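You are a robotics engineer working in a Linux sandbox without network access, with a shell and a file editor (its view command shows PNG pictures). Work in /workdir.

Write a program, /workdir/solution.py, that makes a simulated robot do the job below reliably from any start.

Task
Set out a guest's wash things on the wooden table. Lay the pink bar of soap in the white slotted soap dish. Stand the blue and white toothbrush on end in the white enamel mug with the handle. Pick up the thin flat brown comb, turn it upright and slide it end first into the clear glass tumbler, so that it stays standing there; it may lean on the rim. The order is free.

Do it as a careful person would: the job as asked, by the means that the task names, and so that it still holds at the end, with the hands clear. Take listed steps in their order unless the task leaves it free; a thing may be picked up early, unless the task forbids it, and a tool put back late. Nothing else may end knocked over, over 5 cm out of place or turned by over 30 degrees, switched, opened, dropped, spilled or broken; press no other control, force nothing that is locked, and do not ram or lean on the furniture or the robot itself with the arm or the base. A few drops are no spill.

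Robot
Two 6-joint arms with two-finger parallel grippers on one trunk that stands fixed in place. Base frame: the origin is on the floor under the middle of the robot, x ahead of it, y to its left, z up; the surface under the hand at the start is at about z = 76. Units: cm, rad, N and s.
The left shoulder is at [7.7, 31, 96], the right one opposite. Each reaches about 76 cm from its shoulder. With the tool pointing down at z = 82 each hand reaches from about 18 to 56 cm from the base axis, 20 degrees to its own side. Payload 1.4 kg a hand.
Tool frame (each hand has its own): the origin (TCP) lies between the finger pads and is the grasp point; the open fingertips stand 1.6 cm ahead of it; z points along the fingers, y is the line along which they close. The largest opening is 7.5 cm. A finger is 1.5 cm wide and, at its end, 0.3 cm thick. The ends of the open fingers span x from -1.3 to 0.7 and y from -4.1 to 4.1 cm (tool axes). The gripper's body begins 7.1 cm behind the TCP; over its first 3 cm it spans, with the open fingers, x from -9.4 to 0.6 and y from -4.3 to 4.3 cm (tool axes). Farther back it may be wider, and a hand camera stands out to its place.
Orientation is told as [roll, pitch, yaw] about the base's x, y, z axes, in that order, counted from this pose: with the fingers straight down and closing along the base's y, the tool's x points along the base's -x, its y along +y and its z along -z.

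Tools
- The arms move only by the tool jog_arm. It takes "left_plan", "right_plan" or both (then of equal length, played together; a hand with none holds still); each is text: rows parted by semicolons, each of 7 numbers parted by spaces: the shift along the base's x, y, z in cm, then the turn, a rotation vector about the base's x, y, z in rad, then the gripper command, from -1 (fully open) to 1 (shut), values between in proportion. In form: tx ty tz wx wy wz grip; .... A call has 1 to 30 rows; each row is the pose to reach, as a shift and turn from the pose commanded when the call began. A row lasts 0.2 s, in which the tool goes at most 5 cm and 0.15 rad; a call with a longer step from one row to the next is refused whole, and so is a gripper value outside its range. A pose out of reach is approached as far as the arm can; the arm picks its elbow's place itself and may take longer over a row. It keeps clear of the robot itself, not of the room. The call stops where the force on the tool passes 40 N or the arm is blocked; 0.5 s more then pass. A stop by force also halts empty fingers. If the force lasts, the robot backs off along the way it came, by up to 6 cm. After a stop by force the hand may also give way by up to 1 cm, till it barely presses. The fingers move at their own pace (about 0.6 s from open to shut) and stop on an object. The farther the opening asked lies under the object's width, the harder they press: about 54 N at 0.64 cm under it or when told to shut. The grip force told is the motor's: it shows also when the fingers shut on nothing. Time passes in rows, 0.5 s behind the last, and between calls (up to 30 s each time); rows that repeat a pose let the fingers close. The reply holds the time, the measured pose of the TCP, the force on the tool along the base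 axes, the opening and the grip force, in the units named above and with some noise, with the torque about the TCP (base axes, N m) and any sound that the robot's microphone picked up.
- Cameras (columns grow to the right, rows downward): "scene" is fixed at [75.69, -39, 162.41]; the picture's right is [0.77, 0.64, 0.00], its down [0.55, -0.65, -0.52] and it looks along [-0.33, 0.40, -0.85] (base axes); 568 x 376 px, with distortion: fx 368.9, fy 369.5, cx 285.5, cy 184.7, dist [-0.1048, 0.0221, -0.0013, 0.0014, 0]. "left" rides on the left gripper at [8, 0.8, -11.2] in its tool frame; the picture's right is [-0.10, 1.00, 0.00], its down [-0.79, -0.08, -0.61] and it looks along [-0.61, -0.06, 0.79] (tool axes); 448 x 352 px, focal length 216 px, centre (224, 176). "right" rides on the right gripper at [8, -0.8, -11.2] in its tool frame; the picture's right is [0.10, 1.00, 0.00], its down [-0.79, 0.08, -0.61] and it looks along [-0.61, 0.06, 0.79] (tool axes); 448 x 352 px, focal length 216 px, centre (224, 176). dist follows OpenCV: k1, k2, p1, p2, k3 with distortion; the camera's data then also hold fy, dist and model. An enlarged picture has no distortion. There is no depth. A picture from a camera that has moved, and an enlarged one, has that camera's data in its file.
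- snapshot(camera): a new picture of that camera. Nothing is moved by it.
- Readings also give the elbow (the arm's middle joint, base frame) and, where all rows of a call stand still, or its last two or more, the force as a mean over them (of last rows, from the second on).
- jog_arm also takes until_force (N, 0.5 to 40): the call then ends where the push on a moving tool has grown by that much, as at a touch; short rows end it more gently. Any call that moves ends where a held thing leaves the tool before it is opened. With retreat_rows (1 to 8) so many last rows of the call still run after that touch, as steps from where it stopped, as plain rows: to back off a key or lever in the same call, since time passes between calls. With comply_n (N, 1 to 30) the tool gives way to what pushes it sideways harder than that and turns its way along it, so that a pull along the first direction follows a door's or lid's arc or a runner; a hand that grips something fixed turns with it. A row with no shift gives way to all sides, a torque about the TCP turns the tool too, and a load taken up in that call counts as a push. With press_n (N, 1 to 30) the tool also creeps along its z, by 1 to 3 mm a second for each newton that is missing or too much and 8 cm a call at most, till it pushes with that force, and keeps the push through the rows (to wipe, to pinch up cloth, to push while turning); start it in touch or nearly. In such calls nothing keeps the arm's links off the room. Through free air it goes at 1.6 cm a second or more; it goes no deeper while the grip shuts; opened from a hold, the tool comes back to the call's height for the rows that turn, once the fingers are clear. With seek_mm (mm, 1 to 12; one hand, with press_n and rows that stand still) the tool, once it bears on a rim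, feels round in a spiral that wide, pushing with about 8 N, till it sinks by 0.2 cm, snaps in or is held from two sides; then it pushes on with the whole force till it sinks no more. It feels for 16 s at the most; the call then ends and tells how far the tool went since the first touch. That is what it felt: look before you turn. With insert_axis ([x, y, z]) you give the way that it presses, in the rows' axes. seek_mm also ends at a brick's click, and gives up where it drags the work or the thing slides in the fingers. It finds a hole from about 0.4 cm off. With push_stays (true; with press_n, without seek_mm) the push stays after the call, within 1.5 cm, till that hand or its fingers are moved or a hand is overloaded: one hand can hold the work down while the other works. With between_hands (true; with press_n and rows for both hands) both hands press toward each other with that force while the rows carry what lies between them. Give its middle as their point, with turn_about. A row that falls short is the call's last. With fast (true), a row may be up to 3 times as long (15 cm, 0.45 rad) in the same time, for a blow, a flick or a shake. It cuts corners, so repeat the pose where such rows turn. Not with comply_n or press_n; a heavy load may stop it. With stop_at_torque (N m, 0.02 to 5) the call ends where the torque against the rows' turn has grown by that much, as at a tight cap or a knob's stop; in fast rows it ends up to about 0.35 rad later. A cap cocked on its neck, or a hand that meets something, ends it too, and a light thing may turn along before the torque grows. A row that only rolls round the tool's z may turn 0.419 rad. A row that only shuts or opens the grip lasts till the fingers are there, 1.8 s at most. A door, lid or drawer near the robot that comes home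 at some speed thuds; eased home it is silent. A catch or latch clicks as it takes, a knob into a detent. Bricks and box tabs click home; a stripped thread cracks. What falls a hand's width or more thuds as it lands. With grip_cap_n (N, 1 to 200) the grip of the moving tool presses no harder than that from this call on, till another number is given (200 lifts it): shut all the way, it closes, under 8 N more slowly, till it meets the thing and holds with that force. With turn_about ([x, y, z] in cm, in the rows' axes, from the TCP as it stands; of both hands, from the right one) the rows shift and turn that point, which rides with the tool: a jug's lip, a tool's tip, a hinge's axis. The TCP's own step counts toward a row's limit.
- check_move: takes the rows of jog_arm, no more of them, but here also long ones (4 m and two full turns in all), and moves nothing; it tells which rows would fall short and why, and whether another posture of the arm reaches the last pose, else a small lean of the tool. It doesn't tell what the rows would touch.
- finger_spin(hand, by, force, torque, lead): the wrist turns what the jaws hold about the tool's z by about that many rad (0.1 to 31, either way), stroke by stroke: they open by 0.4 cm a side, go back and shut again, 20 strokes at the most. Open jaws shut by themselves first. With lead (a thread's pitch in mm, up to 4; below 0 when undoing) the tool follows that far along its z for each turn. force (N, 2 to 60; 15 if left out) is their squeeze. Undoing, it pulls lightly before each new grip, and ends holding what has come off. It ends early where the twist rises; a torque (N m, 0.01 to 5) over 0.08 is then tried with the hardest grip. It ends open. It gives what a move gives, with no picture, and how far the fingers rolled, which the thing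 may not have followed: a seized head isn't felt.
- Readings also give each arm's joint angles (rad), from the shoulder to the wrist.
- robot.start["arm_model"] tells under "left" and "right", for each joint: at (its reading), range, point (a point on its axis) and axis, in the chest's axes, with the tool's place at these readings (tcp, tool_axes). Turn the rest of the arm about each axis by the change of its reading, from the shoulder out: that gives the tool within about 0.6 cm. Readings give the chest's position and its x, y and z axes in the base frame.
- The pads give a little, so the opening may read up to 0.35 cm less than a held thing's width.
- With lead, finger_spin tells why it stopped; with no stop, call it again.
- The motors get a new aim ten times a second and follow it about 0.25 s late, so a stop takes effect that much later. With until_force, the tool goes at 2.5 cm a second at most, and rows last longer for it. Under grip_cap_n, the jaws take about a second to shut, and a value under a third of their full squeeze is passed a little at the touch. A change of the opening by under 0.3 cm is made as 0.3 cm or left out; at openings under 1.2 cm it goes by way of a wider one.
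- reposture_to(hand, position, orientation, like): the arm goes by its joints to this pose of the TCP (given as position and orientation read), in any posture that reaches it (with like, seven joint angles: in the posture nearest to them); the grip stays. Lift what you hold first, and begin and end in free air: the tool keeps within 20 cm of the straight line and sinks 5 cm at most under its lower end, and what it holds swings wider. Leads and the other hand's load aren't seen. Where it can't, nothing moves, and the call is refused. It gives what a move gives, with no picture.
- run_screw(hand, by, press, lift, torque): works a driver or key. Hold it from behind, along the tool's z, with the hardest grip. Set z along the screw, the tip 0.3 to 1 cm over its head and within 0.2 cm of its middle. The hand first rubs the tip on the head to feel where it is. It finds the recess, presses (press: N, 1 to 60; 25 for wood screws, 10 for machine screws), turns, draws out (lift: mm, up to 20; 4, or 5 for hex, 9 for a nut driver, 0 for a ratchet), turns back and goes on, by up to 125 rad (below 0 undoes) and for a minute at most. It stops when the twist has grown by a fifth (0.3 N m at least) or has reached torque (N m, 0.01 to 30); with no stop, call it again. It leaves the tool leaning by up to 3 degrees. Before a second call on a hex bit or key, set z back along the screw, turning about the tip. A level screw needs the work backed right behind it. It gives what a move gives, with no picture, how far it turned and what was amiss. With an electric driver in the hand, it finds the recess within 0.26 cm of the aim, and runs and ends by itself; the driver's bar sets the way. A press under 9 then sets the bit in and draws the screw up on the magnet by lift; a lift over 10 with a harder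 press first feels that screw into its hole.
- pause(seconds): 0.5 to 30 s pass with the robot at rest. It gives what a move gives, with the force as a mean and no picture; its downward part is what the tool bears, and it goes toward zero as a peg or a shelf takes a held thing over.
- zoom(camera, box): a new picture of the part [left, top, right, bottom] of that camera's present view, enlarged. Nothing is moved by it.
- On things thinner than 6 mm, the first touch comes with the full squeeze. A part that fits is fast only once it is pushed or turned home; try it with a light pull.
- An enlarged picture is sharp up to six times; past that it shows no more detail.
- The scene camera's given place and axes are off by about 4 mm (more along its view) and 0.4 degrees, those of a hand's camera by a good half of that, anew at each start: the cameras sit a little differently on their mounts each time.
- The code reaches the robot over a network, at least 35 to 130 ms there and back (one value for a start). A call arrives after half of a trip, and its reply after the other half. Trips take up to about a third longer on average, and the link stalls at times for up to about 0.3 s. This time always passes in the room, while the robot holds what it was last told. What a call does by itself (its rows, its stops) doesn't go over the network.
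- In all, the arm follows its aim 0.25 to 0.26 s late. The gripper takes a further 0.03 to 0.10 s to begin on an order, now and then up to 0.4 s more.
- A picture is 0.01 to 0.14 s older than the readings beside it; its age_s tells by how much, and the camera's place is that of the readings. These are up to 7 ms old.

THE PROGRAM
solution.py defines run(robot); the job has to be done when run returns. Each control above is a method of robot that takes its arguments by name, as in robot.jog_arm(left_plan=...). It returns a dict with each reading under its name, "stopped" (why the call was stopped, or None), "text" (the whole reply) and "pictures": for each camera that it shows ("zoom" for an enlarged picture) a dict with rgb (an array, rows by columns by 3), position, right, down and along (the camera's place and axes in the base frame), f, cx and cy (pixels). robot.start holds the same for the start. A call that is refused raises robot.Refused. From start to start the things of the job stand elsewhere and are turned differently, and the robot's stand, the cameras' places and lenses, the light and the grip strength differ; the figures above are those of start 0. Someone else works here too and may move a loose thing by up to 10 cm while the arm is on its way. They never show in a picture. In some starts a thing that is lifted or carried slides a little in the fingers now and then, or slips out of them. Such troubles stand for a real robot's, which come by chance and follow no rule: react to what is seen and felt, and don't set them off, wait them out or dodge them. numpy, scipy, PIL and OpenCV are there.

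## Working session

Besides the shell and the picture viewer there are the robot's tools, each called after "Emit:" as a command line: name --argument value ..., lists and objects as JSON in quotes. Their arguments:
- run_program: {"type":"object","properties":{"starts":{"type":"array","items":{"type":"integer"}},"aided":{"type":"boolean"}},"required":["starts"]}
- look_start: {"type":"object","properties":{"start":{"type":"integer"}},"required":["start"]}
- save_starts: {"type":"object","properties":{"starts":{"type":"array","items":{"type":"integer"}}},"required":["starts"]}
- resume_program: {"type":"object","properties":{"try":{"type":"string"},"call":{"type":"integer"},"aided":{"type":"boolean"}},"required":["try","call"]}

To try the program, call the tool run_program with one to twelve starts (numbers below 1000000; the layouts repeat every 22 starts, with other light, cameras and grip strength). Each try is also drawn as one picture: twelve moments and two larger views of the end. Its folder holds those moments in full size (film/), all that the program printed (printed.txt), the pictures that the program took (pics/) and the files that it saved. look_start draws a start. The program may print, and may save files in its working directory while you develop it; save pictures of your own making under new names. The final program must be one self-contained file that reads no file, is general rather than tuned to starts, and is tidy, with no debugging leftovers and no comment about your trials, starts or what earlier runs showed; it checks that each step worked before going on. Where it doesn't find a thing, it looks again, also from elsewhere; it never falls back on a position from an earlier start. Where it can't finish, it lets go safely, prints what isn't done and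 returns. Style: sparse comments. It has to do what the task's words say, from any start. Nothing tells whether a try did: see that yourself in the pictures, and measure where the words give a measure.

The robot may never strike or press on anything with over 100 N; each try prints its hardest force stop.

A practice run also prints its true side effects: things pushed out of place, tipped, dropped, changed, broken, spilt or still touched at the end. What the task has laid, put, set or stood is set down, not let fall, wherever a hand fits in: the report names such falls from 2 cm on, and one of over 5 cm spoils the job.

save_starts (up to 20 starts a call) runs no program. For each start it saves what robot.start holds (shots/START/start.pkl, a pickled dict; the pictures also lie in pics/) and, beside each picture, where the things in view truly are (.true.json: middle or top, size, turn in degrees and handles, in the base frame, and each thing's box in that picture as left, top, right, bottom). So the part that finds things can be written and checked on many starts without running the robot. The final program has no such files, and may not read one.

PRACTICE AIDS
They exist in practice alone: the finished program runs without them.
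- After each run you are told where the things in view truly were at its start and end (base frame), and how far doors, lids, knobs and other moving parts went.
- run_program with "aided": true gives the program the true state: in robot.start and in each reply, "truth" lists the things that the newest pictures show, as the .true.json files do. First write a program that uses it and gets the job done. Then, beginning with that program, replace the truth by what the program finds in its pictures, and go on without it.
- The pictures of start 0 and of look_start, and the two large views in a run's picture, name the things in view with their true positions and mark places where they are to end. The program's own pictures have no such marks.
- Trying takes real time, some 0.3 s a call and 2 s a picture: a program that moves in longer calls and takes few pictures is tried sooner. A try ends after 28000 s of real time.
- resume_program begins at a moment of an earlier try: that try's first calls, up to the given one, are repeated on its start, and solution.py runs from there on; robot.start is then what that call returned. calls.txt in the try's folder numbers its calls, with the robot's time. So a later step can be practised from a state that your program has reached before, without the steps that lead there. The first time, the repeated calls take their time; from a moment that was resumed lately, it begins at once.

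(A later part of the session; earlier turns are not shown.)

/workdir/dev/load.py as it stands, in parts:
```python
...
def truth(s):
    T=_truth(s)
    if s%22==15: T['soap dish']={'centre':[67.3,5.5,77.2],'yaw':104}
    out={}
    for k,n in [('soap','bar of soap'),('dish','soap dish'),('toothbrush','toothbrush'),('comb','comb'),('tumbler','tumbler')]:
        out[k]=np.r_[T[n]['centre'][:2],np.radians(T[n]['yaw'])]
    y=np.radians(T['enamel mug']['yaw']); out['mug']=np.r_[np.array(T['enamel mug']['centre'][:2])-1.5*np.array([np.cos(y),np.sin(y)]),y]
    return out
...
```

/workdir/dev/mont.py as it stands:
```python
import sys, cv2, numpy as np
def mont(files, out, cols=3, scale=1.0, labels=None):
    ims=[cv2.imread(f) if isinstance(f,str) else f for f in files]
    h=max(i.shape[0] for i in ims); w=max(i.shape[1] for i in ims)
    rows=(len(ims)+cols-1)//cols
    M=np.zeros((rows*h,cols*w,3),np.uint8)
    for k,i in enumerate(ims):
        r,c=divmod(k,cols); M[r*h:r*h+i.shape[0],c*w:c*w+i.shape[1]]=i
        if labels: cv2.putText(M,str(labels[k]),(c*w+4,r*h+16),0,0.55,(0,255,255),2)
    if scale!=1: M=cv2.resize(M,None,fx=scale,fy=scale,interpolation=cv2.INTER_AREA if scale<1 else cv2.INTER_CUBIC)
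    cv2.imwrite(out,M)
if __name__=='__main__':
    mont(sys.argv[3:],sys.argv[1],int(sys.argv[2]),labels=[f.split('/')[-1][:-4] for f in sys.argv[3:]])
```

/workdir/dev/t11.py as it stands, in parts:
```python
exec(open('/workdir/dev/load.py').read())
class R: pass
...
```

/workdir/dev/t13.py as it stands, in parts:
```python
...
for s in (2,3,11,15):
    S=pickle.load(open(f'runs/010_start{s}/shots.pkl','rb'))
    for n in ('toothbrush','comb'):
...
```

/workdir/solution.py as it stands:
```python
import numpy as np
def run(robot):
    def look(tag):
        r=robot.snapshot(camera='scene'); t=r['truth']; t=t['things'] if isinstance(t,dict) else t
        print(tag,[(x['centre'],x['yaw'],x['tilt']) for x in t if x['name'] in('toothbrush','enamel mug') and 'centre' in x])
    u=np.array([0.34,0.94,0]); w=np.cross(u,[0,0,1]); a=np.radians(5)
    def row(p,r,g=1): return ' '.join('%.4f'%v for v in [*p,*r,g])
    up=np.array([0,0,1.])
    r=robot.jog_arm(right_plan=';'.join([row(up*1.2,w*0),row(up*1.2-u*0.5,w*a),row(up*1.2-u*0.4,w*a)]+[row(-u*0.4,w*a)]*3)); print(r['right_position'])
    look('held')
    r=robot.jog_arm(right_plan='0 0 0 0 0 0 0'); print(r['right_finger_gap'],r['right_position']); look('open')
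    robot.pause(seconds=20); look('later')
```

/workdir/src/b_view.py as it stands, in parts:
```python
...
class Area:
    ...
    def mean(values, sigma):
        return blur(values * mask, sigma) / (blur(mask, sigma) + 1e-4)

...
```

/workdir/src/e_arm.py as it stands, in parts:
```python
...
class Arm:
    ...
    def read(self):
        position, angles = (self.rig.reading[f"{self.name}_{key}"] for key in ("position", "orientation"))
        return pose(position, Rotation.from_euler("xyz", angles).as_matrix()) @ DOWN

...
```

```bash
cd /workdir && cat > dev/t14.py <<'EOF'
exec(open('/workdir/dev/load.py').read())
TN={'soap':'bar of soap','toothbrush':'toothbrush','comb':'comb','dish':'soap dish','mug':'enamel mug','tumbler':'tumbler'}
for run in sys.argv[1:]:
    S=pickle.load(open(run+'/shots.pkl','rb')); o=run[5:]; prev=None
    k=next(i for i,x in enumerate(S) if len(x['things'])==6); T0=S[0]['truth']; T=truth(int(run.split('start')[1]))
    off=np.r_[np.mean([S[k]['things'][n][:2,3]-T[n][:2] for n in T],0),0]
    for i,x in enumerate(S):
        for a in x['arms']:
            if a['load'] and TN[a['load'][0]] in x['truth']:
                n=a['load'][0]; c,yaw,tilt=x['truth'][TN[n]]; P=a['tool']@a['load'][1]
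                d=P[:3,:3].T@(np.array(c)+off-P[:3,3]); e=np.degrees(np.arcsin(abs(P[2,0])))
                if n!=prev: o+='\n   '+n[:5]; prev=n
                o+=' %d:%s%+.0f'%(i,np.round(d,1),tilt-e)
    print(o.replace('  ',' ').replace('[ ','['))
EOF
python dev/t14.py runs/010_start{2,3,5,11,15}; grep -ho '"name": "tumbler", "top[^}]*' shots/1/pics/*.true.json | head -1
```

```text
010_start2
  soap 13:[0.1 -0.2 0. ]+0 14:[0.1 -0.2 0. ]+0 15:[0.1 -0.2 0. ]+1 16:[0.1 -0.2 0. ]+1 17:[0.1 -0.2 0. ]+1 18:[0. -0.2 0. ]+1 19:[0. -0.2 -0.1]+5
  tooth 26:[-0.5 -0.2 0.3]+0 27:[-0.5 -0.2 0.3]+0 28:[-0.5 -0.1 0.3]+3 29:[-0.5 -0.1 0.3]+3 30:[-0.5 -0.1 0.3]+3 31:[-0.5 -0.1 0.3]+3 32:[-0.5 -0.2 0.5]-1
  comb 39:[-0.2 -0.2 0. ]+0 40:[-0.2 -0.2 0. ]+0 41:[-0.1 0.1 -0.1]+0 42:[-0.1 0.1 -0.1]+0 43:[-0.1 0.1 -0.1]+0 44:[-0.1 0.1 -0.1]-0 45:[-0.1 -0.1 -0.1]-0
010_start3
  soap 15:[-0.2 0.1 0.6]-2 16:[-0.2 0.1 0.6]-2 17:[-0. -0.1 0.6]+0 18:[-0. -0.1 0.6]+1 19:[-0. -0.1 0.6]+1 20:[-0. -0.3 0.6]+2 21:[-0. -0.3 0.8]+2
  tooth 28:[0.1 -0.2 0.5]+10 29:[0.1 -0.2 0.5]+10 30:[-0. -0.1 0.5]+9 31:[-0. -0.1 0.5]+9 32:[-0.1 -0.  0.6]+9 33:[-0. -0.1 0.6]+9 40:[-0.2 -0.1 0.5]+0 41:[-0.2 -0.1 0.5]+0 42:[-0.2 -0.4 0.3]-0 43:[-0.2 -0.4 0.3]-0 44:[-0.2 -0.4 0.3]-0 45:[-0. -0.5 0.3]-0 46:[-0. -0.  0.4]+0
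  comb 53:[-0.4 -0.1 0.1]+0 54:[-0.4 -0.1 0.1]+0 55:[-0.4 0.1 0.1]+0 56:[-0.4 0.1 0.1]+0 57:[-0.4 0.1 0.1]+0 58:[-0.4 -0.  0.1]-0 59:[-0.4 0.1 0.2]-1
010_start5
  soap 13:[0.1 0.1 0.1]-1 14:[0.1 0.1 0.1]-1 15:[0.2 0.1 0.3]+14 16:[0.2 0.1 0.3]+14 17:[0.2 0.1 0.3]+14 18:[0.2 0.1 0.1]+15 19:[0. -0.  0.2]+15
  tooth 26:[0.1 0.1 0.2]+1 27:[0.1 0.1 0.2]+1 28:[0.3 -0.2 0.4]+0 29:[0.3 -0.2 0.4]+0 30:[0.3 -0.2 0.4]+0 31:[0.4 -0.1 0.3]-0 32:[0.3 -0.2 0.5]+0
  comb 39:[0. -0.  0.2]+1 40:[0.1 0. 0.2]+1 41:[0.2 0.2 0.1]+1 42:[0.2 0.2 0.1]+1 43:[0.2 0.2 0.1]+1 44:[0.3 0.1 0.1]+1 45:[0.4 0.1 0.1]+1
010_start11
  soap 17:[-0. -0.1 0.1]+11 18:[-0. -0.1 0.2]+11 19:[-0.1 -0.1 0.2]+11 20:[-0.1 -0.1 0.2]+11 21:[-0.1 -0.1 0.2]+11 22:[-0.1 -0.1 0.2]+11 23:[-0.1 -0.1 0.1]+11
  tooth 30:[0.1 0.1 0.2]+0 31:[0.1 0.1 0.2]+0 32:[0. -0.1 0.4]+1 33:[0. -0.1 0.4]+1 34:[-0. -0.1 0.4]+1 35:[0. -0.1 0.5]+1 42:[-0.2 -0.  0.3]-0 43:[-0.2 -0.  0.3]-0 44:[-0.2 0.  0.5]-1 45:[-0.2 0.  0.5]-1 46:[-0.2 0.  0.5]-1 47:[-0.2 0.1 0.5]-1 48:[-0.2 0.1 0.4]-0
  comb 55:[-0.2 -0.  0.2]+0 56:[-0.2 -0.  0.2]+0 57:[-0.2 0.1 0.2]-0 58:[-0.2 0.1 0.2]-0 59:[-0.2 0.1 0.2]-0 60:[-0.1 -0.  0.2]+0 61:[-0.2 0.1 0.3]-0
010_start15
  soap 13:[0.2 -0.1 -0.1]+1 14:[0.2 -0.1 -0.1]+1 15:[0.4 -0.8 -1.5]+7 16:[0.4 -0.8 -1.5]+7 17:[0.4 -0.8 -1.5]+7 18:[0.4 -0.8 -1.4]+7 19:[0.4 -0.8 -1.3]+6
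  tooth 26:[-0. -0.  0.5]+2 27:[-0. -0.  0.5]+2 28:[0. -0.3 0.3]-0 29:[0. -0.3 0.3]-0 30:[0. -0.2 0.3]-0 31:[0. -0.2 0.2]+0 32:[0.1 -0.3 0.2]+0
  comb 39:[0.2 -0.1 -0.1]+0 40:[0.2 -0.1 -0.1]+0 41:[0.1 -0.2 -0.1]+1 42:[0.1 -0.2 -0.1]+1 43:[0.1 -0.2 -0.1]+1 44:[0.1 -0.2 -0. ]+0 45:[0. -0.1 0. ]+0
"name": "tumbler", "top": [32.2, -15.5, 77.2], "size": [4.9, 4.9], "yaw": -116.0
```

```bash
cd /workdir && cat build.sh && wc -l src/*.py && cat src/a_geom.py src/b_view.py
```

```text
#!/bin/bash
cd /workdir
if [ "$1" = final ]; then cat src/*.py > solution.py; else cat src/*.py dev/hook.py $1 > solution.py; fi
python -m py_compile solution.py && wc -l solution.py; rm -rf __pycache__; df -h /workdir | tail -1
  150 src/a_geom.py
  237 src/b_view.py
  179 src/c_find.py
   91 src/d_world.py
  163 src/e_arm.py
  149 src/f_plan.py
   99 src/g_eyes.py
  139 src/h_job.py
 1207 total
"""Lay the soap in its dish, stand the toothbrush in the mug and the comb in the tumbler.

The scene camera maps the table. Hand pictures are matched to the wood grain of that map, which
calibrates the arms. Lengths are in cm, poses are 4 x 4 matrices in the frame of the map.
"""
import copy
from collections import namedtuple

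import cv2
import numpy as np
from scipy import ndimage, optimize
from scipy.sparse import csgraph
from scipy.spatial.transform import Rotation

TABLE = 76.0
SIDES = {"left": 1.0, "right": -1.0}
UP = np.array([0.0, 0.0, 1.0])
DOWN = np.diag([-1.0, 1.0, -1.0, 1.0])
FULL_GAP = 7.5

JOINT_LOW = np.array([-2.583, -1.536, 0.035, -1.536, 0.035, -2.059])
JOINT_HIGH = np.array([3.019, 2.059, 3.054, 1.536, 3.107, 2.059])
UPPER_ARM, FOREARM, ELBOW_BEND, WRIST_LINK = 26.4, np.hypot(24.5, 6.0), np.arctan2(6.0, 24.5), 7.4
WRIST_TO_TCP = np.array([4.4, 0.0, 16.63])
LINK_BALLS = 17
FINGER_TIP = np.array([[0.6, 0.0, 1.55], [-0.7, 0.0, 1.55]])


class Trouble(Exception):
    """A step did not work out."""


class Stopped(Trouble):
    """A move ended early."""


# ---------------------------------------------------------------- geometry

def pose(position=(0.0, 0.0, 0.0), rotation=np.eye(3)):
    position, rotation = np.asarray(position, float), np.asarray(rotation, float)
    out = np.zeros(np.broadcast_shapes(position.shape[:-1], rotation.shape[:-2]) + (4, 4))
    out[..., :3, :3], out[..., :3, 3], out[..., 3, 3] = rotation, position, 1.0
    return out


def shift(x=0.0, y=0.0, z=0.0):
    return pose(np.stack(np.broadcast_arrays(x, y, z), -1))


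def turn(axis, angle):
    angle = np.asarray(angle, float)
    vectors = angle.reshape(-1, 1) * np.eye(3)["xyz".index(axis)]
    return pose(rotation=Rotation.from_rotvec(vectors).as_matrix().reshape(angle.shape + (3, 3)))


def inverse(t):
    r = np.swapaxes(t[..., :3, :3], -1, -2)
    return pose(-(r @ t[..., :3, 3:])[..., 0], r)


def apply(t, points):
    return points @ np.swapaxes(t[..., :3, :3], -1, -2) + t[..., None, :3, 3]


def from_vector(v):
    return pose(v[..., :3], Rotation.from_rotvec(v[..., 3:]).as_matrix())


def difference(a, b):
    """Shift and turn, about the fixed axes, that lead from pose b to pose a."""
    r = a[..., :3, :3] @ np.swapaxes(b[..., :3, :3], -1, -2)
    return np.concatenate([a[..., :3, 3] - b[..., :3, 3], Rotation.from_matrix(r).as_rotvec()], -1)


def displaced(t, v):
    return pose(t[:3, 3] + v[..., :3], Rotation.from_rotvec(v[..., 3:]).as_matrix() @ t[:3, :3])


def between(a, b, count):
    return displaced(a, np.linspace(0, 1, count + 1)[1:, None] * difference(b, a))


def grid(*axes):
    return np.stack(np.meshgrid(*axes, indexing="ij"), -1).reshape(-1, len(axes)).astype(float)


def norm(v):
    return np.linalg.norm(v, axis=-1)


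# ---------------------------------------------------------------- kinematics

def chain(side, q):
    """Tool pose and the balls (centres, radii) that cover the links."""
    sin, cos = (lambda a: np.sin(a)[..., None]), (lambda a: np.cos(a)[..., None])
    swing, bend, roll = -side * q[..., 0], side * (q[..., 4] - np.pi / 2), -side * q[..., 5]
    out = cos(swing) * [1, 0, 0] + sin(swing) * [0, 1, 0]
    across = np.cross(UP, out)
    slope = q[..., 1] + q[..., 2]
    pitch = slope - np.pi / 2 + q[..., 3]
    shoulder = np.array([6.0, 30.0 * side, 96.0]) + 2.0 * out
    elbow = shoulder + UPPER_ARM * (sin(q[..., 1]) * out + cos(q[..., 1]) * UP)
    wrist = elbow + FOREARM * (sin(slope - ELBOW_BEND) * out + cos(slope - ELBOW_BEND) * UP)
    link, inward = cos(pitch) * out - sin(pitch) * UP, -sin(pitch) * out - cos(pitch) * UP
    centre = wrist + WRIST_LINK * link
    z = cos(bend) * link + sin(bend) * across
    x = cos(roll) * inward + sin(roll) * np.cross(z, inward)
    rotation = np.stack([x, np.cross(z, x), z], -1)
    knee = wrist - 21.0 * (sin(slope) * out + cos(slope) * UP)
    balls = [(shoulder - 7.0 * UP - 2.0 * out, 4.5)]
    balls += [(shoulder + (elbow - shoulder) * t, 4.6) for t in np.linspace(0, 1, 6)]
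    balls += [(knee + (wrist - knee) * t, 4.3) for t in np.linspace(0, 1, 6)]
    balls += [(centre - 4.5 * inward, 4.3), (centre, 3.7), (centre + 3.5 * z, 3.2), (centre + 6.5 * z, 3.2)]
    return (pose(centre + rotation @ WRIST_TO_TCP, rotation),
            np.stack([b[0] for b in balls], -2), np.array([b[1] for b in balls]))


def solve(side, tool):
    """Joint angles for a tool pose, and the room (rad) that is left to the nearest limit."""
    x, y, z = (tool[..., :3, i] for i in range(3))
    centre = tool[..., :3, 3] - tool[..., :3, :3] @ WRIST_TO_TCP - [6.0, 30.0 * side, 96.0]
    swing = np.arctan2(centre[..., 1], centre[..., 0])
    c, s = np.cos(swing), np.sin(swing)
    pitch = np.arctan2(-z[..., 2], z[..., 0] * c + z[..., 1] * s)
    bend = np.arcsin(np.clip(z[..., 1] * c - z[..., 0] * s, -1, 1))
    reach = norm(centre[..., :2]) - 2.0 - WRIST_LINK * np.cos(pitch)
    rise = centre[..., 2] + WRIST_LINK * np.sin(pitch)
    fold = np.arccos(np.clip((reach ** 2 + rise ** 2 - UPPER_ARM ** 2 - FOREARM ** 2)
                             / (2 * UPPER_ARM * FOREARM), -1, 1))
    lift = np.arctan2(reach, rise) - np.arctan2(FOREARM * np.sin(fold), UPPER_ARM + FOREARM * np.cos(fold))
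    inward = np.stack([-np.sin(pitch) * c, -np.sin(pitch) * s, -np.cos(pitch)], -1)
    roll = np.arctan2(-(inward * y).sum(-1), (inward * x).sum(-1))
    q = np.stack([-side * swing, lift, fold + ELBOW_BEND, pitch - lift - fold - ELBOW_BEND + np.pi / 2,
                  np.pi / 2 + side * bend, -side * roll], -1)
    room = np.minimum(q - JOINT_LOW, JOINT_HIGH - q).min(-1)
    return q, np.minimum(room, 0.6 * (fold - 0.2))


def hand_balls(gap):
    """Balls (centres, radii) in the tool frame that cover the fingers, the gripper and its camera."""
    finger = [(0.3, 1.15, 0.35), (-0.4, 1.15, 0.35), (0.2, 0.2, 0.45), (-1.1, 0.2, 0.45), (0.1, -1.0, 0.55),
              (-1.0, -1.0, 0.55), (-2.1, -1.0, 0.55), (-0.1, -2.4, 0.8), (-1.6, -2.4, 0.8), (-3.1, -2.4, 0.8),
              (-0.4, -4.2, 1.15), (-2.4, -4.2, 1.15), (-4.4, -4.2, 1.15), (-0.4, -6.2, 1.6), (-3.0, -6.2, 1.6),
              (-5.6, -6.0, 1.6), (-8.2, -6.7, 1.6)]
    balls = [(x, s * (gap / 2 + 0.8 * r - 0.12), z, r) for x, z, r in finger for s in (-1, 1)]
    balls += [(x, y, -8.2, 1.7) for x in (-8.2, -5.7, -3.1, -0.6) for y in (-3.3, -1.1, 1.1, 3.3)]
    balls += [(8.7, 0.0, -12.1, 2.2), (5.4, 0.0, -12.3, 1.4), (2.7, 0.0, -12.3, 1.4), (0.0, 0.0, -12.3, 1.4)]
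    balls = np.array(balls)
    return balls[:, :3], balls[:, 3]


# ---------------------------------------------------------------- pictures

def blur(image, sigma):
    return cv2.GaussianBlur(image, (0, 0), sigma)


def disc(size):
    return cv2.getStructuringElement(cv2.MORPH_ELLIPSE, (size, size))


def ramp(value, low, high):
    return np.clip((value - low) / (high - low), 0.0, 1.0)


def wood_mask(rgb):
    r, g, b = cv2.split(blur(rgb, 1.2) + 2.0)
    hue = (g - b) / np.maximum(r - b, 1.0)
    return ((r - b) / r > 0.25) & (hue > 0.28) & (hue < 0.78) & (r > 25)


def grain_of(rgb):
    """Log brightness, with a good part of the white glare taken out."""
    return np.log(np.maximum(rgb @ np.float32([0.6, 0.4, -0.5]), 0.0) + 8.0)


class View:
    """A picture, the pose of its camera and the pixels that the robot does not hide."""

    def __init__(self, picture):
        self.rgb = np.asarray(picture["rgb"], np.float32)
        axes = np.stack([picture["right"], picture["down"], picture["along"]], 1)
        self.camera = pose(picture["position"], Rotation.from_matrix(axes).as_matrix())
        self.focal = np.array([picture["f"], picture.get("fy", picture["f"])])
        self.centre = np.array([picture["cx"], picture["cy"]]) - 0.5
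        self.radial = picture.get("dist", (0.0, 0.0))[:2]
        self.size = np.array(self.rgb.shape[1::-1])
        self.clear = np.ones(self.rgb.shape[:2], np.float32)

    def project(self, points):
        d = (points - self.camera[:3, 3]) @ self.camera[:3, :3]
        xy = d[..., :2] / np.maximum(d[..., 2:], 1e-2)
        if any(self.radial):
            r2 = np.minimum((xy ** 2).sum(-1, keepdims=True), 1.5)
            xy = xy * (1 + self.radial[0] * r2 + self.radial[1] * r2 ** 2)
        return np.where(d[..., 2:] > 0.5, np.clip(self.centre + self.focal * xy, -9e3, 9e3), -9e3), d[..., 2]

    def sample(self, image, points):
        uv = self.project(points)[0].astype(np.float32)
        return cv2.remap(image, uv, None, cv2.INTER_LINEAR)

    def hide(self, centres, radii):
        d = (centres - self.camera[:3, 3]) @ self.camera[:3, :3]
        ahead = (norm(d) > radii + 1.5) & (d[:, 2] > 0)
        rays = self.rays(2)
        reach = (rays / norm(rays)[..., None]) @ d[ahead].T.astype(np.float32)
        hidden = (reach > np.sqrt(norm(d[ahead]) ** 2 - (1.08 * radii[ahead]) ** 2)).any(-1)
        hidden = cv2.dilate(hidden.astype(np.uint8), disc(3))
        self.clear *= 1 - cv2.resize(hidden, tuple(self.size), interpolation=cv2.INTER_NEAREST)

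    def rays(self, step, pad=0):
        u, v = np.meshgrid(*[(np.arange(-pad, n // step + pad) + 0.5) * step - 0.5 for n in self.size])
        return np.dstack([(u - self.centre[0]) / self.focal[0], (v - self.centre[1]) / self.focal[1],
                          np.ones_like(u)]).astype(np.float32)


class Area:
    """A level rectangle of square cells; rows run along x and columns along y."""

    def __init__(self, low, high, cell):
        self.low, self.cell = np.array(low, float), cell
        self.shape = tuple(np.ceil((np.array(high) - self.low) / cell).astype(int))

    def points(self, z):
        xy = np.stack(np.indices(self.shape), -1) * self.cell + self.low
        return np.dstack([xy, np.full(self.shape, z)])

    def pixels(self, points):
        return ((points[..., :2] - self.low) / self.cell)[..., ::-1].astype(np.float32)

    def flatten(self, views, z):
        """The views laid onto the plane at height z, and how sharply (0 to 1) they show each cell."""
        total, weight, sharp = np.zeros(self.shape + (3,), np.float32), *np.zeros((2,) + self.shape, np.float32)
        row, column = np.indices(self.shape, np.float32)
        for view in views:
            plane = inverse(view.camera)[:3] @ [[0, self.cell, self.low[0]], [self.cell, 0, self.low[1]],
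                                                [0, 0, z], [0, 0, 1]]
            lens = np.array([[view.focal[0], 0, view.centre[0]], [0, view.focal[1], view.centre[1]], [0, 0, 1]])
            inner = cv2.distanceTransform(np.pad(view.clear, 1).astype(np.uint8), cv2.DIST_L2, 3)[1:-1, 1:-1]
            seen = cv2.warpPerspective(np.dstack([view.rgb, ramp(inner, 1, 20)]), lens @ plane, self.shape[::-1],
                                       flags=cv2.INTER_LINEAR | cv2.WARP_INVERSE_MAP)
            a, b, c = plane[2].astype(np.float32)
            depth = a * column + b * row + c
            cover = seen[..., 3] * (depth > 2)
            detail = float(view.focal[0] * max(view.camera[2, 3] - z, 0)) / np.maximum(depth, 2) ** 2
            total += seen[..., :3] * cover[..., None]
            weight += cover
            sharp = np.maximum(sharp, ramp(detail, 1.5, 5.5) * (cover > 0.02))
        return total / np.maximum(weight, 1e-6)[..., None], sharp


WORK_LOW, WORK_HIGH = (8.0, -62.0), (90.0, 60.0)


# ---------------------------------------------------------------- camera pose from the wood grain

def band_pass(image, mask, fine, coarse):
    mask = mask.astype(np.float32)

    def mean(values, sigma):
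        return blur(values * mask, sigma) / (blur(mask, sigma) + 1e-4)

    detail = (mean(image, fine) - mean(image, coarse)) * mask
    power = mean(detail ** 2, 2 * coarse)
    return detail / np.sqrt(power + 0.5 * (power * mask).sum() / (mask.sum() + 1) + 1e-9)


def shrink(image, mask, step):
    size = (image.shape[1] // step, image.shape[0] // step)
    weight = cv2.resize(mask, size, interpolation=cv2.INTER_AREA)
    return cv2.resize(image * mask, size, interpolation=cv2.INTER_AREA) / np.maximum(weight, 1e-3), weight > 0.7


def bare_wood(rgb, seen, size):
    mask = cv2.morphologyEx((wood_mask(rgb) & seen).astype(np.uint8), cv2.MORPH_OPEN, disc(2 * size - 1))
    return cv2.erode(mask, disc(size)).astype(np.float32)


class GrainMap:
    def __init__(self, views):
        self.area = Area(WORK_LOW, WORK_HIGH, 0.1)
        rgb, seen = self.area.flatten(views, TABLE)
        mask = bare_wood(rgb, seen > 0, 5)
        layers = np.dstack([grain_of(rgb) * mask, mask])
        self.levels = {step: blur(layers, 0.75 * step) for step in (1, 2, 4)}

    def render(self, camera, rays, step):
        d = rays @ camera[:3, :3].T.astype(np.float32)
        depth = (TABLE - camera[2, 3]) / np.minimum(d[..., 2], -0.05)
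        seen = cv2.remap(self.levels[step], self.area.pixels(camera[:3, 3] + depth[..., None] * d), None,
                         cv2.INTER_LINEAR)
        return seen[..., 0] / np.maximum(seen[..., 1], 1e-3), (seen[..., 1] > 0.7) & (d[..., 2] < -0.3), depth

    def align(self, view, grain, mask, camera, step, rounds):
        """Gauss-Newton steps on the camera's pose; gives the pose, the match and its uncertainty."""
        image, mask = shrink(grain, mask, step)
        rays, fine = view.rays(step), {4: 0.9, 2: 1.0, 1: 1.2}[step]
        prior = np.diag(1 / np.array([1.5, 1.5, 1.5, 0.07, 0.07, 0.07]) ** 2)
        for _ in range(rounds):
            model, covered, depth = self.render(camera, rays, step)
            both = mask & covered
            use = cv2.erode(both.astype(np.uint8), disc(3), borderValue=0) > 0
            if use.sum() * step ** 2 < 5000:
                return camera, 0.0, np.inf
            seen, model = (band_pass(i, both, fine, 4 * fine) for i in (image, model))
            gy, gx = (g[use] * view.focal[0] / step for g in np.gradient(model))
            ray, seen, model = rays[use], seen[use], model[use]
            match = float(seen @ model / np.sqrt((seen @ seen) * (model @ model) + 1e-9))
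            normal = np.stack([gx, gy, -gx * ray[:, 0] - gy * ray[:, 1]], 1) * max(match, 0.5)
            jacobian = np.hstack([normal / depth[use][:, None], np.cross(ray, normal)]).astype(float)
            error = seen - model * max(match, 0.5)
            weight = 1 / (1 + error ** 2)
            weight /= np.mean(weight * error ** 2) * 12 * fine ** 2
            moved = difference(inverse(view.camera) @ camera, np.eye(4))
            hessian = (jacobian.T * weight) @ jacobian + prior
            change = 1.3 * np.linalg.solve(hessian, (jacobian.T * weight) @ error - prior @ moved)
            camera = camera @ from_vector(change)
            if norm(change[:3]) < 0.006 * step and norm(change[3:]) < 0.0003 * step:
                break
        return camera, match, np.sqrt(np.trace(np.linalg.inv(hessian)[:3, :3]))

    def register(self, view, span):
        """The real pose of a camera that is turned by up to span degrees from view.camera, or None."""
        grain, mask = grain_of(view.rgb), bare_wood(view.rgb, view.clear > 0, 3)
        image, used = shrink(grain, mask, 4)
        image, pad = band_pass(image, used, 0.9, 3.5), 24
        used[::2, 1::2] = used[1::2, ::2] = False
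        if used.sum() < 200:
            return None
        model, covered, _ = self.render(view.camera, view.rays(4, pad), 4)
        model = np.dstack([band_pass(model, covered, 0.9, 3.5), covered.astype(np.float32)])
        tilts = np.arange(-span, span + 0.1)
        turns = np.radians(grid(tilts, tilts, 1.75 * np.arange(-(span // 2.5), span // 2.5 + 0.1)))
        rays, seen, scores = view.rays(4)[used], image[used], []
        for part in np.array_split(turns, len(turns) // 400 + 1):
            d = rays @ Rotation.from_rotvec(-part).as_matrix().astype(np.float32)
            uv = d[..., :2] / d[..., 2:] * view.focal / 4 + (view.centre + 0.5) / 4 + pad - 0.5
            value, cover = cv2.split(cv2.remap(model, uv.astype(np.float32), None, cv2.INTER_LINEAR))
            scores.append(value @ seen * np.sqrt(cover.mean(1) / ((value ** 2).sum(1) * (cover @ seen ** 2) + 1e-6)))
        scores, found = np.concatenate(scores), []
        for _ in range(4):
            best = turns[np.argmax(scores)]
            found.append(self.align(view, grain, mask, view.camera @ from_vector(np.r_[0, 0, 0, best]), 4, 12))
            scores[norm(turns - best) < 0.05] = -1
        camera = max(found, key=lambda f: f[1])[0]
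        for step, rounds in ((2, 12), (1, 6)):
            camera, match, spread = self.align(view, grain, mask, camera, step, rounds)
        return camera if match > 0.42 and spread < 0.25 else None


class Calibration:
    """Joint offsets, the map's offset from the base frame and the hand camera's mounting error."""

    SPREAD = np.repeat([0.012, 0.045, 0.7, 0.01, 0.17, 0.004], 3)
    NOISE = np.repeat([0.12, 0.005], 3)

    def __init__(self, side):
        self.side, self.samples = side, []
        self.set(np.zeros(18))

    def set(self, values):
        middle = shift(40.0, 0.0, TABLE)
        self.values, self.offsets = values, values[:6]
        self.frame = middle @ from_vector(values[6:12]) @ inverse(middle)
        self.mount = from_vector(values[12:])

    def tool(self, q):
        return self.frame @ chain(self.side, q + self.offsets)[0]

    def joints(self, tool):
        q, room = solve(self.side, inverse(self.frame) @ tool)
        q = q - self.offsets
        return q, np.minimum(room, np.minimum(q - JOINT_LOW, JOINT_HIGH - q).min(-1))

    def add(self, q, seen):
        """Refit with one more tool pose as seen by the hand camera; the newest counts most."""
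        self.samples.append((q, seen))
        angles, poses = (np.array(column) for column in zip(*self.samples))
        weight = np.r_[np.ones(len(angles) - 1), 2.5][:, None]

        def misfit(values):
            self.set(values)
            error = difference(poses, self.tool(angles) @ self.mount) / self.NOISE
            return np.r_[(weight * error / (1 + (error / 3) ** 2) ** 0.25).ravel(), values / self.SPREAD]

        self.set(optimize.least_squares(misfit, self.values, x_scale=self.SPREAD).x)
```

```bash
cd /workdir && cat src/c_find.py src/d_world.py
```

```text
# ---------------------------------------------------------------- finding things

SOAP = np.array([8.7, 5.7, 3.0])
DISH = np.array([12.5, 9.0, 2.4])
COMB = np.array([17.5, 4.0, 0.4])
BRUSH_LENGTH, BRUSH_AXIS = 19.0, 0.5
DISH_RIBS = 1.0
WOOD = np.float32([1.0, 0.735, 0.42])


class Look:
    """Views from one camera at one moment, with the gains that give the wood its usual colour."""

    def __init__(self, views, gains=None):
        self.views, self.gains = views, gains
        if gains is None:
            wood = np.concatenate([v.rgb[wood_mask(v.rgb) & (v.clear > 0)][::7] for v in views])
            colour = np.median(wood, 0) if len(wood) > 300 else 125 * WOOD
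            self.gains = np.clip(WOOD * colour[0] / colour, 0.9, 1.1) / colour[0]


class Cues(dict):
    """Soft colour classes, edges and thin dark lines of a picture, each made when first asked for."""

    def __init__(self, rgb):
        super().__init__()
        self.rgb = blur(rgb, 0.8) + 0.02

    def __missing__(self, name):
        r, g, b = cv2.split(self.rgb)
        warmth, hue = (r - b) / r, (g - b) / np.maximum(r - b, 0.02)
        if name == "pink":
            value = ramp((b - g) / r, -0.1, -0.02) * ramp((r - g) / r, 0.1, 0.18) * ramp(g / r, 0.42, 0.52)
        elif name == "white":
            value = ramp(warmth, 0.3, 0.17) * ramp(g, 0.45, 0.7) * ramp(abs(g - r) / r, 0.22, 0.12)
        elif name == "blue":
            value = ramp((b - r) / b, 0.05, 0.28) * ramp((b - g) / b, 0.05, 0.18) * ramp(b, 0.12, 0.25)
        elif name == "brown":
            value = ramp(warmth, 0.53, 0.42) * ramp(warmth, 0.06, 0.16) * ramp(r, 1.15, 0.9) * ramp(hue, 0.85, 0.65)
        elif name == "wood":
            value = ramp(warmth + 0.25 * ramp(r, 0.8, 1.2), 0.38, 0.52) * ramp(abs(hue - 0.55), 0.3, 0.2)
        else:
            kind, part = name.rsplit(" ", 1)
            a, c, floor = self.slopes(kind, r, g, b)
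            size = np.hypot(a, c) + floor
            self[kind + " 0"], self[kind + " 1"] = a / size, c / size
            return self[name]
        self[name] = value
        return value

    @staticmethod
    def slopes(kind, r, g, b):
        if kind == "line":
            level = blur(np.log(r + g), 0.8)
            xx, yy, xy = (cv2.Sobel(level, -1, *order, scale=0.25) for order in ((0, 2), (2, 0), (1, 1)))
            darker = 2 * ramp(blur(r + g, 5), 0.45, 0.75) - 1  # a rim is lighter than a black ground
            return (xx - yy) * darker, 2 * xy * darker, 0.012
        level = {"pale edge": lambda: -np.log(b), "dull edge": lambda: np.log(np.maximum(r - b, 0) + 0.08),
                 "pink edge": lambda: (2 * g - r - b) / r}[kind]()
        return *(cv2.Sobel(blur(level, 0.8), -1, *order, scale=0.125) for order in ((0, 1), (1, 0))), 0.03


def outline(length, width, corner, count=72):
    """Evenly spread points on a rounded rectangle, and their outward normals."""
    angles = np.concatenate([np.linspace(k, k + 1, 12) for k in range(4)] + [[4]]) * np.pi / 2
    signs = np.repeat([(1, 1), (-1, 1), (-1, -1), (1, -1), (1, 1)], [12, 12, 12, 12, 1], 0)
    dense = signs * [length / 2 - corner, width / 2 - corner] + corner * np.c_[np.cos(angles), np.sin(angles)]
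    way = np.r_[0, np.cumsum(norm(np.diff(dense, axis=0)))]
    at = (np.arange(count) + 0.5) * way[-1] / count
    angles = np.interp(at, way, angles)
    return np.c_[np.interp(at, way, dense[:, 0]), np.interp(at, way, dense[:, 1])], np.c_[np.cos(angles), np.sin(angles)]


def patch(x0, x1, half_width):
    return grid(np.linspace(x0, x1, int((x1 - x0) / 0.45) + 2), np.linspace(-half_width, half_width, int(half_width / 0.3) + 2))


def circle(radius):
    return outline(2 * radius, 2 * radius, radius)


class Pattern:
    """What a thing looks like in the plane at its height: colour regions, and an edge or line round it."""

    def __init__(self, height, period, least, regions, contour=None):
        self.z, self.period, self.least = TABLE + height, period, least
        self.regions, self.contour = regions, contour

    def cue_names(self):
        names = {region[0] for region in self.regions}
        return names | ({self.contour[0] + " 0", self.contour[0] + " 1"} if self.contour else set())

    def probes(self, yaw, with_contour=True):
        """(cue, points, weights) for the thing turned by yaw."""
        spin = np.array([[np.cos(yaw), np.sin(yaw)], [-np.sin(yaw), np.cos(yaw)]])
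        out = [(cue, points @ spin, np.full(len(points), weight / len(points))) for cue, points, weight in self.regions]
        if self.contour and with_contour:
            kind, (points, normals), weight = self.contour
            angle = (np.arctan2(normals[:, 1], normals[:, 0]) + yaw) * (2 if kind == "line" else 1)
            out += [(f"{kind} {i}", points @ spin, part(angle) * weight / len(points))
                    for i, part in enumerate((np.cos, np.sin))]
        return out


def brush_pattern():
    beside = np.r_[patch(-9, 9, 0) + [0, 1.5], patch(-9, 9, 0) - [0, 1.5]]
    return Pattern(0.6, 2 * np.pi, 0.6, [
        ("blue", patch(-6.8, -0.4, 0.35), 0.6), ("white", np.r_[patch(-9.1, -7.6, 0.2), patch(0.5, 9, 0.1)], 0.4),
        ("blue", np.r_[beside, patch(-9.5, -7.6, 0.2), patch(0.5, 4, 0.1)], -0.8), ("white", beside, -0.3)])


PATTERNS = {
    "soap": Pattern(1.6, np.pi, 0.6, [("pink", patch(-3.5, 3.5, 2.1), 0.8), ("pink", outline(11.5, 8.5, 3.5)[0], -0.8)],
                    ("pink edge", outline(8.8, 5.8, 2.0), 0.3)),
    "dish": Pattern(DISH[2], np.pi, 0.8, [("white", patch(-5, 5, 3.3), 0.5), ("white", outline(15.5, 12, 4)[0], -0.5)],
                    ("pale edge", outline(12.5, 9.0, 2.4), 0.7)),
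    "toothbrush": brush_pattern(),
    "comb": Pattern(0.3, np.pi, 0.6, [("brown", patch(-8.2, 8.2, 1.5), 0.5), ("brown", outline(19.3, 5.8, 1)[0], -0.5)],
                    ("dull edge", outline(17.5, 3.9, 0.4), 0.7)),
    "mug": Pattern(7.9, 0, 0.62, [("white", circle(3.7)[0], 0.2), ("wood", circle(3.4)[0], -0.4),
                                  ("blue", np.r_[circle(3.2)[0], circle(5.4)[0]], -0.6)], ("line", circle(4.33), 1.0)),
    "tumbler": Pattern(9.1, 0, 0.42, [("white", circle(3.2)[0], -0.6), ("blue", circle(3.2)[0], -0.5)],
                       ("line", circle(3.89), 1.0)),
}


def evidence(pattern, looks, area):
    """The pattern's cues in its plane, averaged over the looks."""
    maps, total = dict.fromkeys(pattern.cue_names(), 0.0), 0.0
    for look in looks:
        rgb, sharp = area.flatten(look.views, pattern.z)
        cues, weight = Cues(rgb * look.gains), cv2.erode(sharp, disc(5))
        maps = {name: value + cues[name] * weight for name, value in maps.items()}
        total = total + weight
    return {name: value / np.maximum(total, 0.5) for name, value in maps.items()}, total


def candidates(pattern, maps, area, count):
    """The best places (x, y, yaw) of a search over the whole area."""
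    step = 3 if pattern.period else 1
    cell, yaws = area.cell * step, np.arange(0, pattern.period or 0.1, 0.105)
    small = {name: blur(value, 0.4 * step)[::step, ::step].copy() for name, value in maps.items()}
    half, scores = int((11.0 if pattern.period else 6.0) / cell), []
    for yaw in yaws:
        kernels = {}
        for cue, points, weights in pattern.probes(yaw, step == 1):
            index = np.round(points / cell).astype(int) + half
            np.add.at(kernels.setdefault(cue, np.zeros((2 * half + 1,) * 2, np.float32)), tuple(index.T), weights)
        scores.append(sum(cv2.filter2D(small[cue], -1, k, borderType=cv2.BORDER_CONSTANT) for cue, k in kernels.items()))
    best, which, out = np.max(scores, 0), np.argmax(scores, 0), []
    for _ in range(count):
        row, column = np.unravel_index(np.argmax(best), best.shape)
        out.append(np.r_[area.low + cell * np.array([row, column]), yaws[which[row, column]]])
        cv2.circle(best, (int(column), int(row)), int(1.5 / cell), -9.0, -1)
    return out


def polish(pattern, maps, area, place):
    """Climb to the best score near a place."""
    for size in (0.25, 0.25, 0.1, 0.04):
        steps = grid(*[np.arange(-4, 5) * size] * 2)
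        yaws = place[2] + (np.arange(-4, 5) * size / 7 if pattern.period else np.zeros(1))
        scores = np.array([sum(cv2.remap(maps[cue], area.pixels(points + (place[:2] + steps)[:, None]), None,
                                         cv2.INTER_LINEAR) @ weights for cue, points, weights in pattern.probes(yaw))
                           for yaw in yaws]) - 0.005 * norm(steps)
        i, j = np.unravel_index(np.argmax(scores), scores.shape)
        place = np.r_[place[:2] + steps[j], yaws[i]]
    return float(scores[i, j]), place


def search(name, looks, near=None, radius=20.0):
    """Score and place (x, y, yaw) of the best match for a thing that lies or stands on the table."""
    pattern = PATTERNS[name]
    area = Area((13.0, -52.0), (80.0, 50.0), 0.15) if near is None else Area(near[:2] - radius, near[:2] + radius, 0.15)
    maps = evidence(pattern, looks, area)[0]
    return max((polish(pattern, maps, area, place) for place in candidates(pattern, maps, area, 4)),
               key=lambda found: found[0])


# ---------------------------------------------------------------- obstacles

SIZES = {"soap": SOAP, "dish": DISH, "toothbrush": np.array([BRUSH_LENGTH, 1.5, 1.2]), "comb": COMB,
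         "mug": np.array([8.8, 8.8, 8.0]), "tumbler": np.array([8.0, 8.0, 9.2])}
HOMES = {"soap": "dish", "toothbrush": "mug", "comb": "tumbler"}
FLOORS = {"dish": 1.0, "mug": 0.4, "tumbler": 1.2}
BALLS = {"soap": (grid([-2.5, 0, 2.5], [-1.1, 1.1], [0]), 1.8),
         "toothbrush": (grid(np.linspace(-8.8, 8.8, 12), [0], [0]), 0.8),
         "comb": (grid(np.linspace(-8.1, 8.1, 10), [-1.3, 1.3], [0]), 0.8)}
MUG_HANDLE = 7.5
PLATFORM = shift(2.0, 0.0, 82.7), np.array([28.2, 86.6, 6.2])
MAST = shift(0.0, 0.0, 120.0), np.array([7.0, 7.0, 80.0])


def resting(name, place):
    """Pose of the middle of a thing that rests on the table at (x, y, yaw)."""
    return shift(place[0], place[1], TABLE + SIZES[name][2] / 2) @ turn("z", place[2])


def box_distance(points, where, size):
    d = np.abs((points - where[:3, 3]) @ where[:3, :3]) - size / 2
    return norm(np.maximum(d, 0)) + np.minimum(d.max(-1), 0)


def cylinder_distance(points, where, radius, height):
    d = np.stack([norm(points[..., :2] - where[:2, 3]) - radius, points[..., 2] - TABLE - height], -1)
    return norm(np.maximum(d, 0)) + np.minimum(d.max(-1), 0)


def ball_distance(points, centres, radii):
    square = (points ** 2).sum(-1)[..., None] + (centres ** 2).sum(-1)[..., None, :] - 2 * points @ np.swapaxes(centres, -1, -2)
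    return (np.sqrt(np.maximum(square, 0)) - radii).min(-1)


class World:
    """The six things of the job as simple solids, and all else on the table as a distance field."""

    def __init__(self):
        self.things, self.area = {}, Area(WORK_LOW, WORK_HIGH, 1.0)
        ahead = self.area.points(0)[..., 0]
        self.heights = np.select([ahead > 68, ahead > 14], [22.0, 9.5])
        self.update()

    def update(self):
        for name in self.things:
            self.heights[self.distance_to(name, self.area.points(TABLE + 0.5)) < 3.0] = 0
        self.heights = ndimage.grey_opening(self.heights, 3)
        solid = np.arange(48) < self.heights[..., None]
        solid[0, 0, 0] = True
        self.field = ndimage.distance_transform_edt(~solid) - 1.0

    def carve(self, looks):
        """Space is free wherever a camera sees bare wood through it."""
        levels = np.arange(0.0, 27.0, 1.5)
        points = np.concatenate([self.area.points(TABLE + z) for z in levels])
        woods, seen = 0, 0
        for look in looks:
            masks = [cv2.morphologyEx((Cues(v.rgb * look.gains)["wood"] > 0.6) * v.clear, cv2.MORPH_CLOSE, disc(3))
                     for v in look.views]
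            woods += np.any([v.sample(cv2.erode(m, disc(5)), points) > 0.9 for v, m in zip(look.views, masks)], 0)
            seen += np.any([v.sample(v.clear, self.area.points(TABLE)) > 0.9 for v in look.views], 0)
        woods = woods.reshape((len(levels),) + self.area.shape)
        woods[-1] = 1
        labels = ndimage.label(ndimage.binary_opening(woods[0], disc(7)))[0]
        wood = np.argwhere(labels == np.argmax(np.bincount(labels.ravel())[1:]) + 1)[:, ::-1]
        top = np.zeros(self.area.shape, np.uint8)
        cv2.fillConvexPoly(top, cv2.convexHull(np.r_[wood, wood + [0, 30]].astype(np.int32)), 1)
        self.top = ndimage.binary_erosion(top, iterations=2, border_value=1) & (self.area.points(0)[..., 0] > 18)
        self.heights = np.maximum(levels[np.argmax(woods > 0, 0)], 4.0 * (woods[0] < 0.3 * seen)) * self.top
        self.update()

    def distance_to(self, name, points):
        if name == "table":
            return points[..., 2] - TABLE
        where, size = self.things[name], SIZES[name]
        if name == "mug":
            return np.minimum(cylinder_distance(points, where, size[0] / 2, size[2]),
                              cylinder_distance(points, where, MUG_HANDLE, size[2] - 0.9))
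        if name == "tumbler":
            return cylinder_distance(points, where, size[0] / 2, size[2])
        return box_distance(points, where, size)

    def distance(self, points, skip=()):
        index = np.moveaxis(points - [*self.area.low, TABLE + 0.5], -1, 0)
        out = ndimage.map_coordinates(self.field, index, order=1, mode="nearest")
        out = np.hypot(np.maximum(out, 0), np.maximum(-index[0], 0)) + np.minimum(out, 0)
        for name in {"table", *self.things} - set(skip):
            out = np.minimum(out, self.distance_to(name, points))
        return out
```

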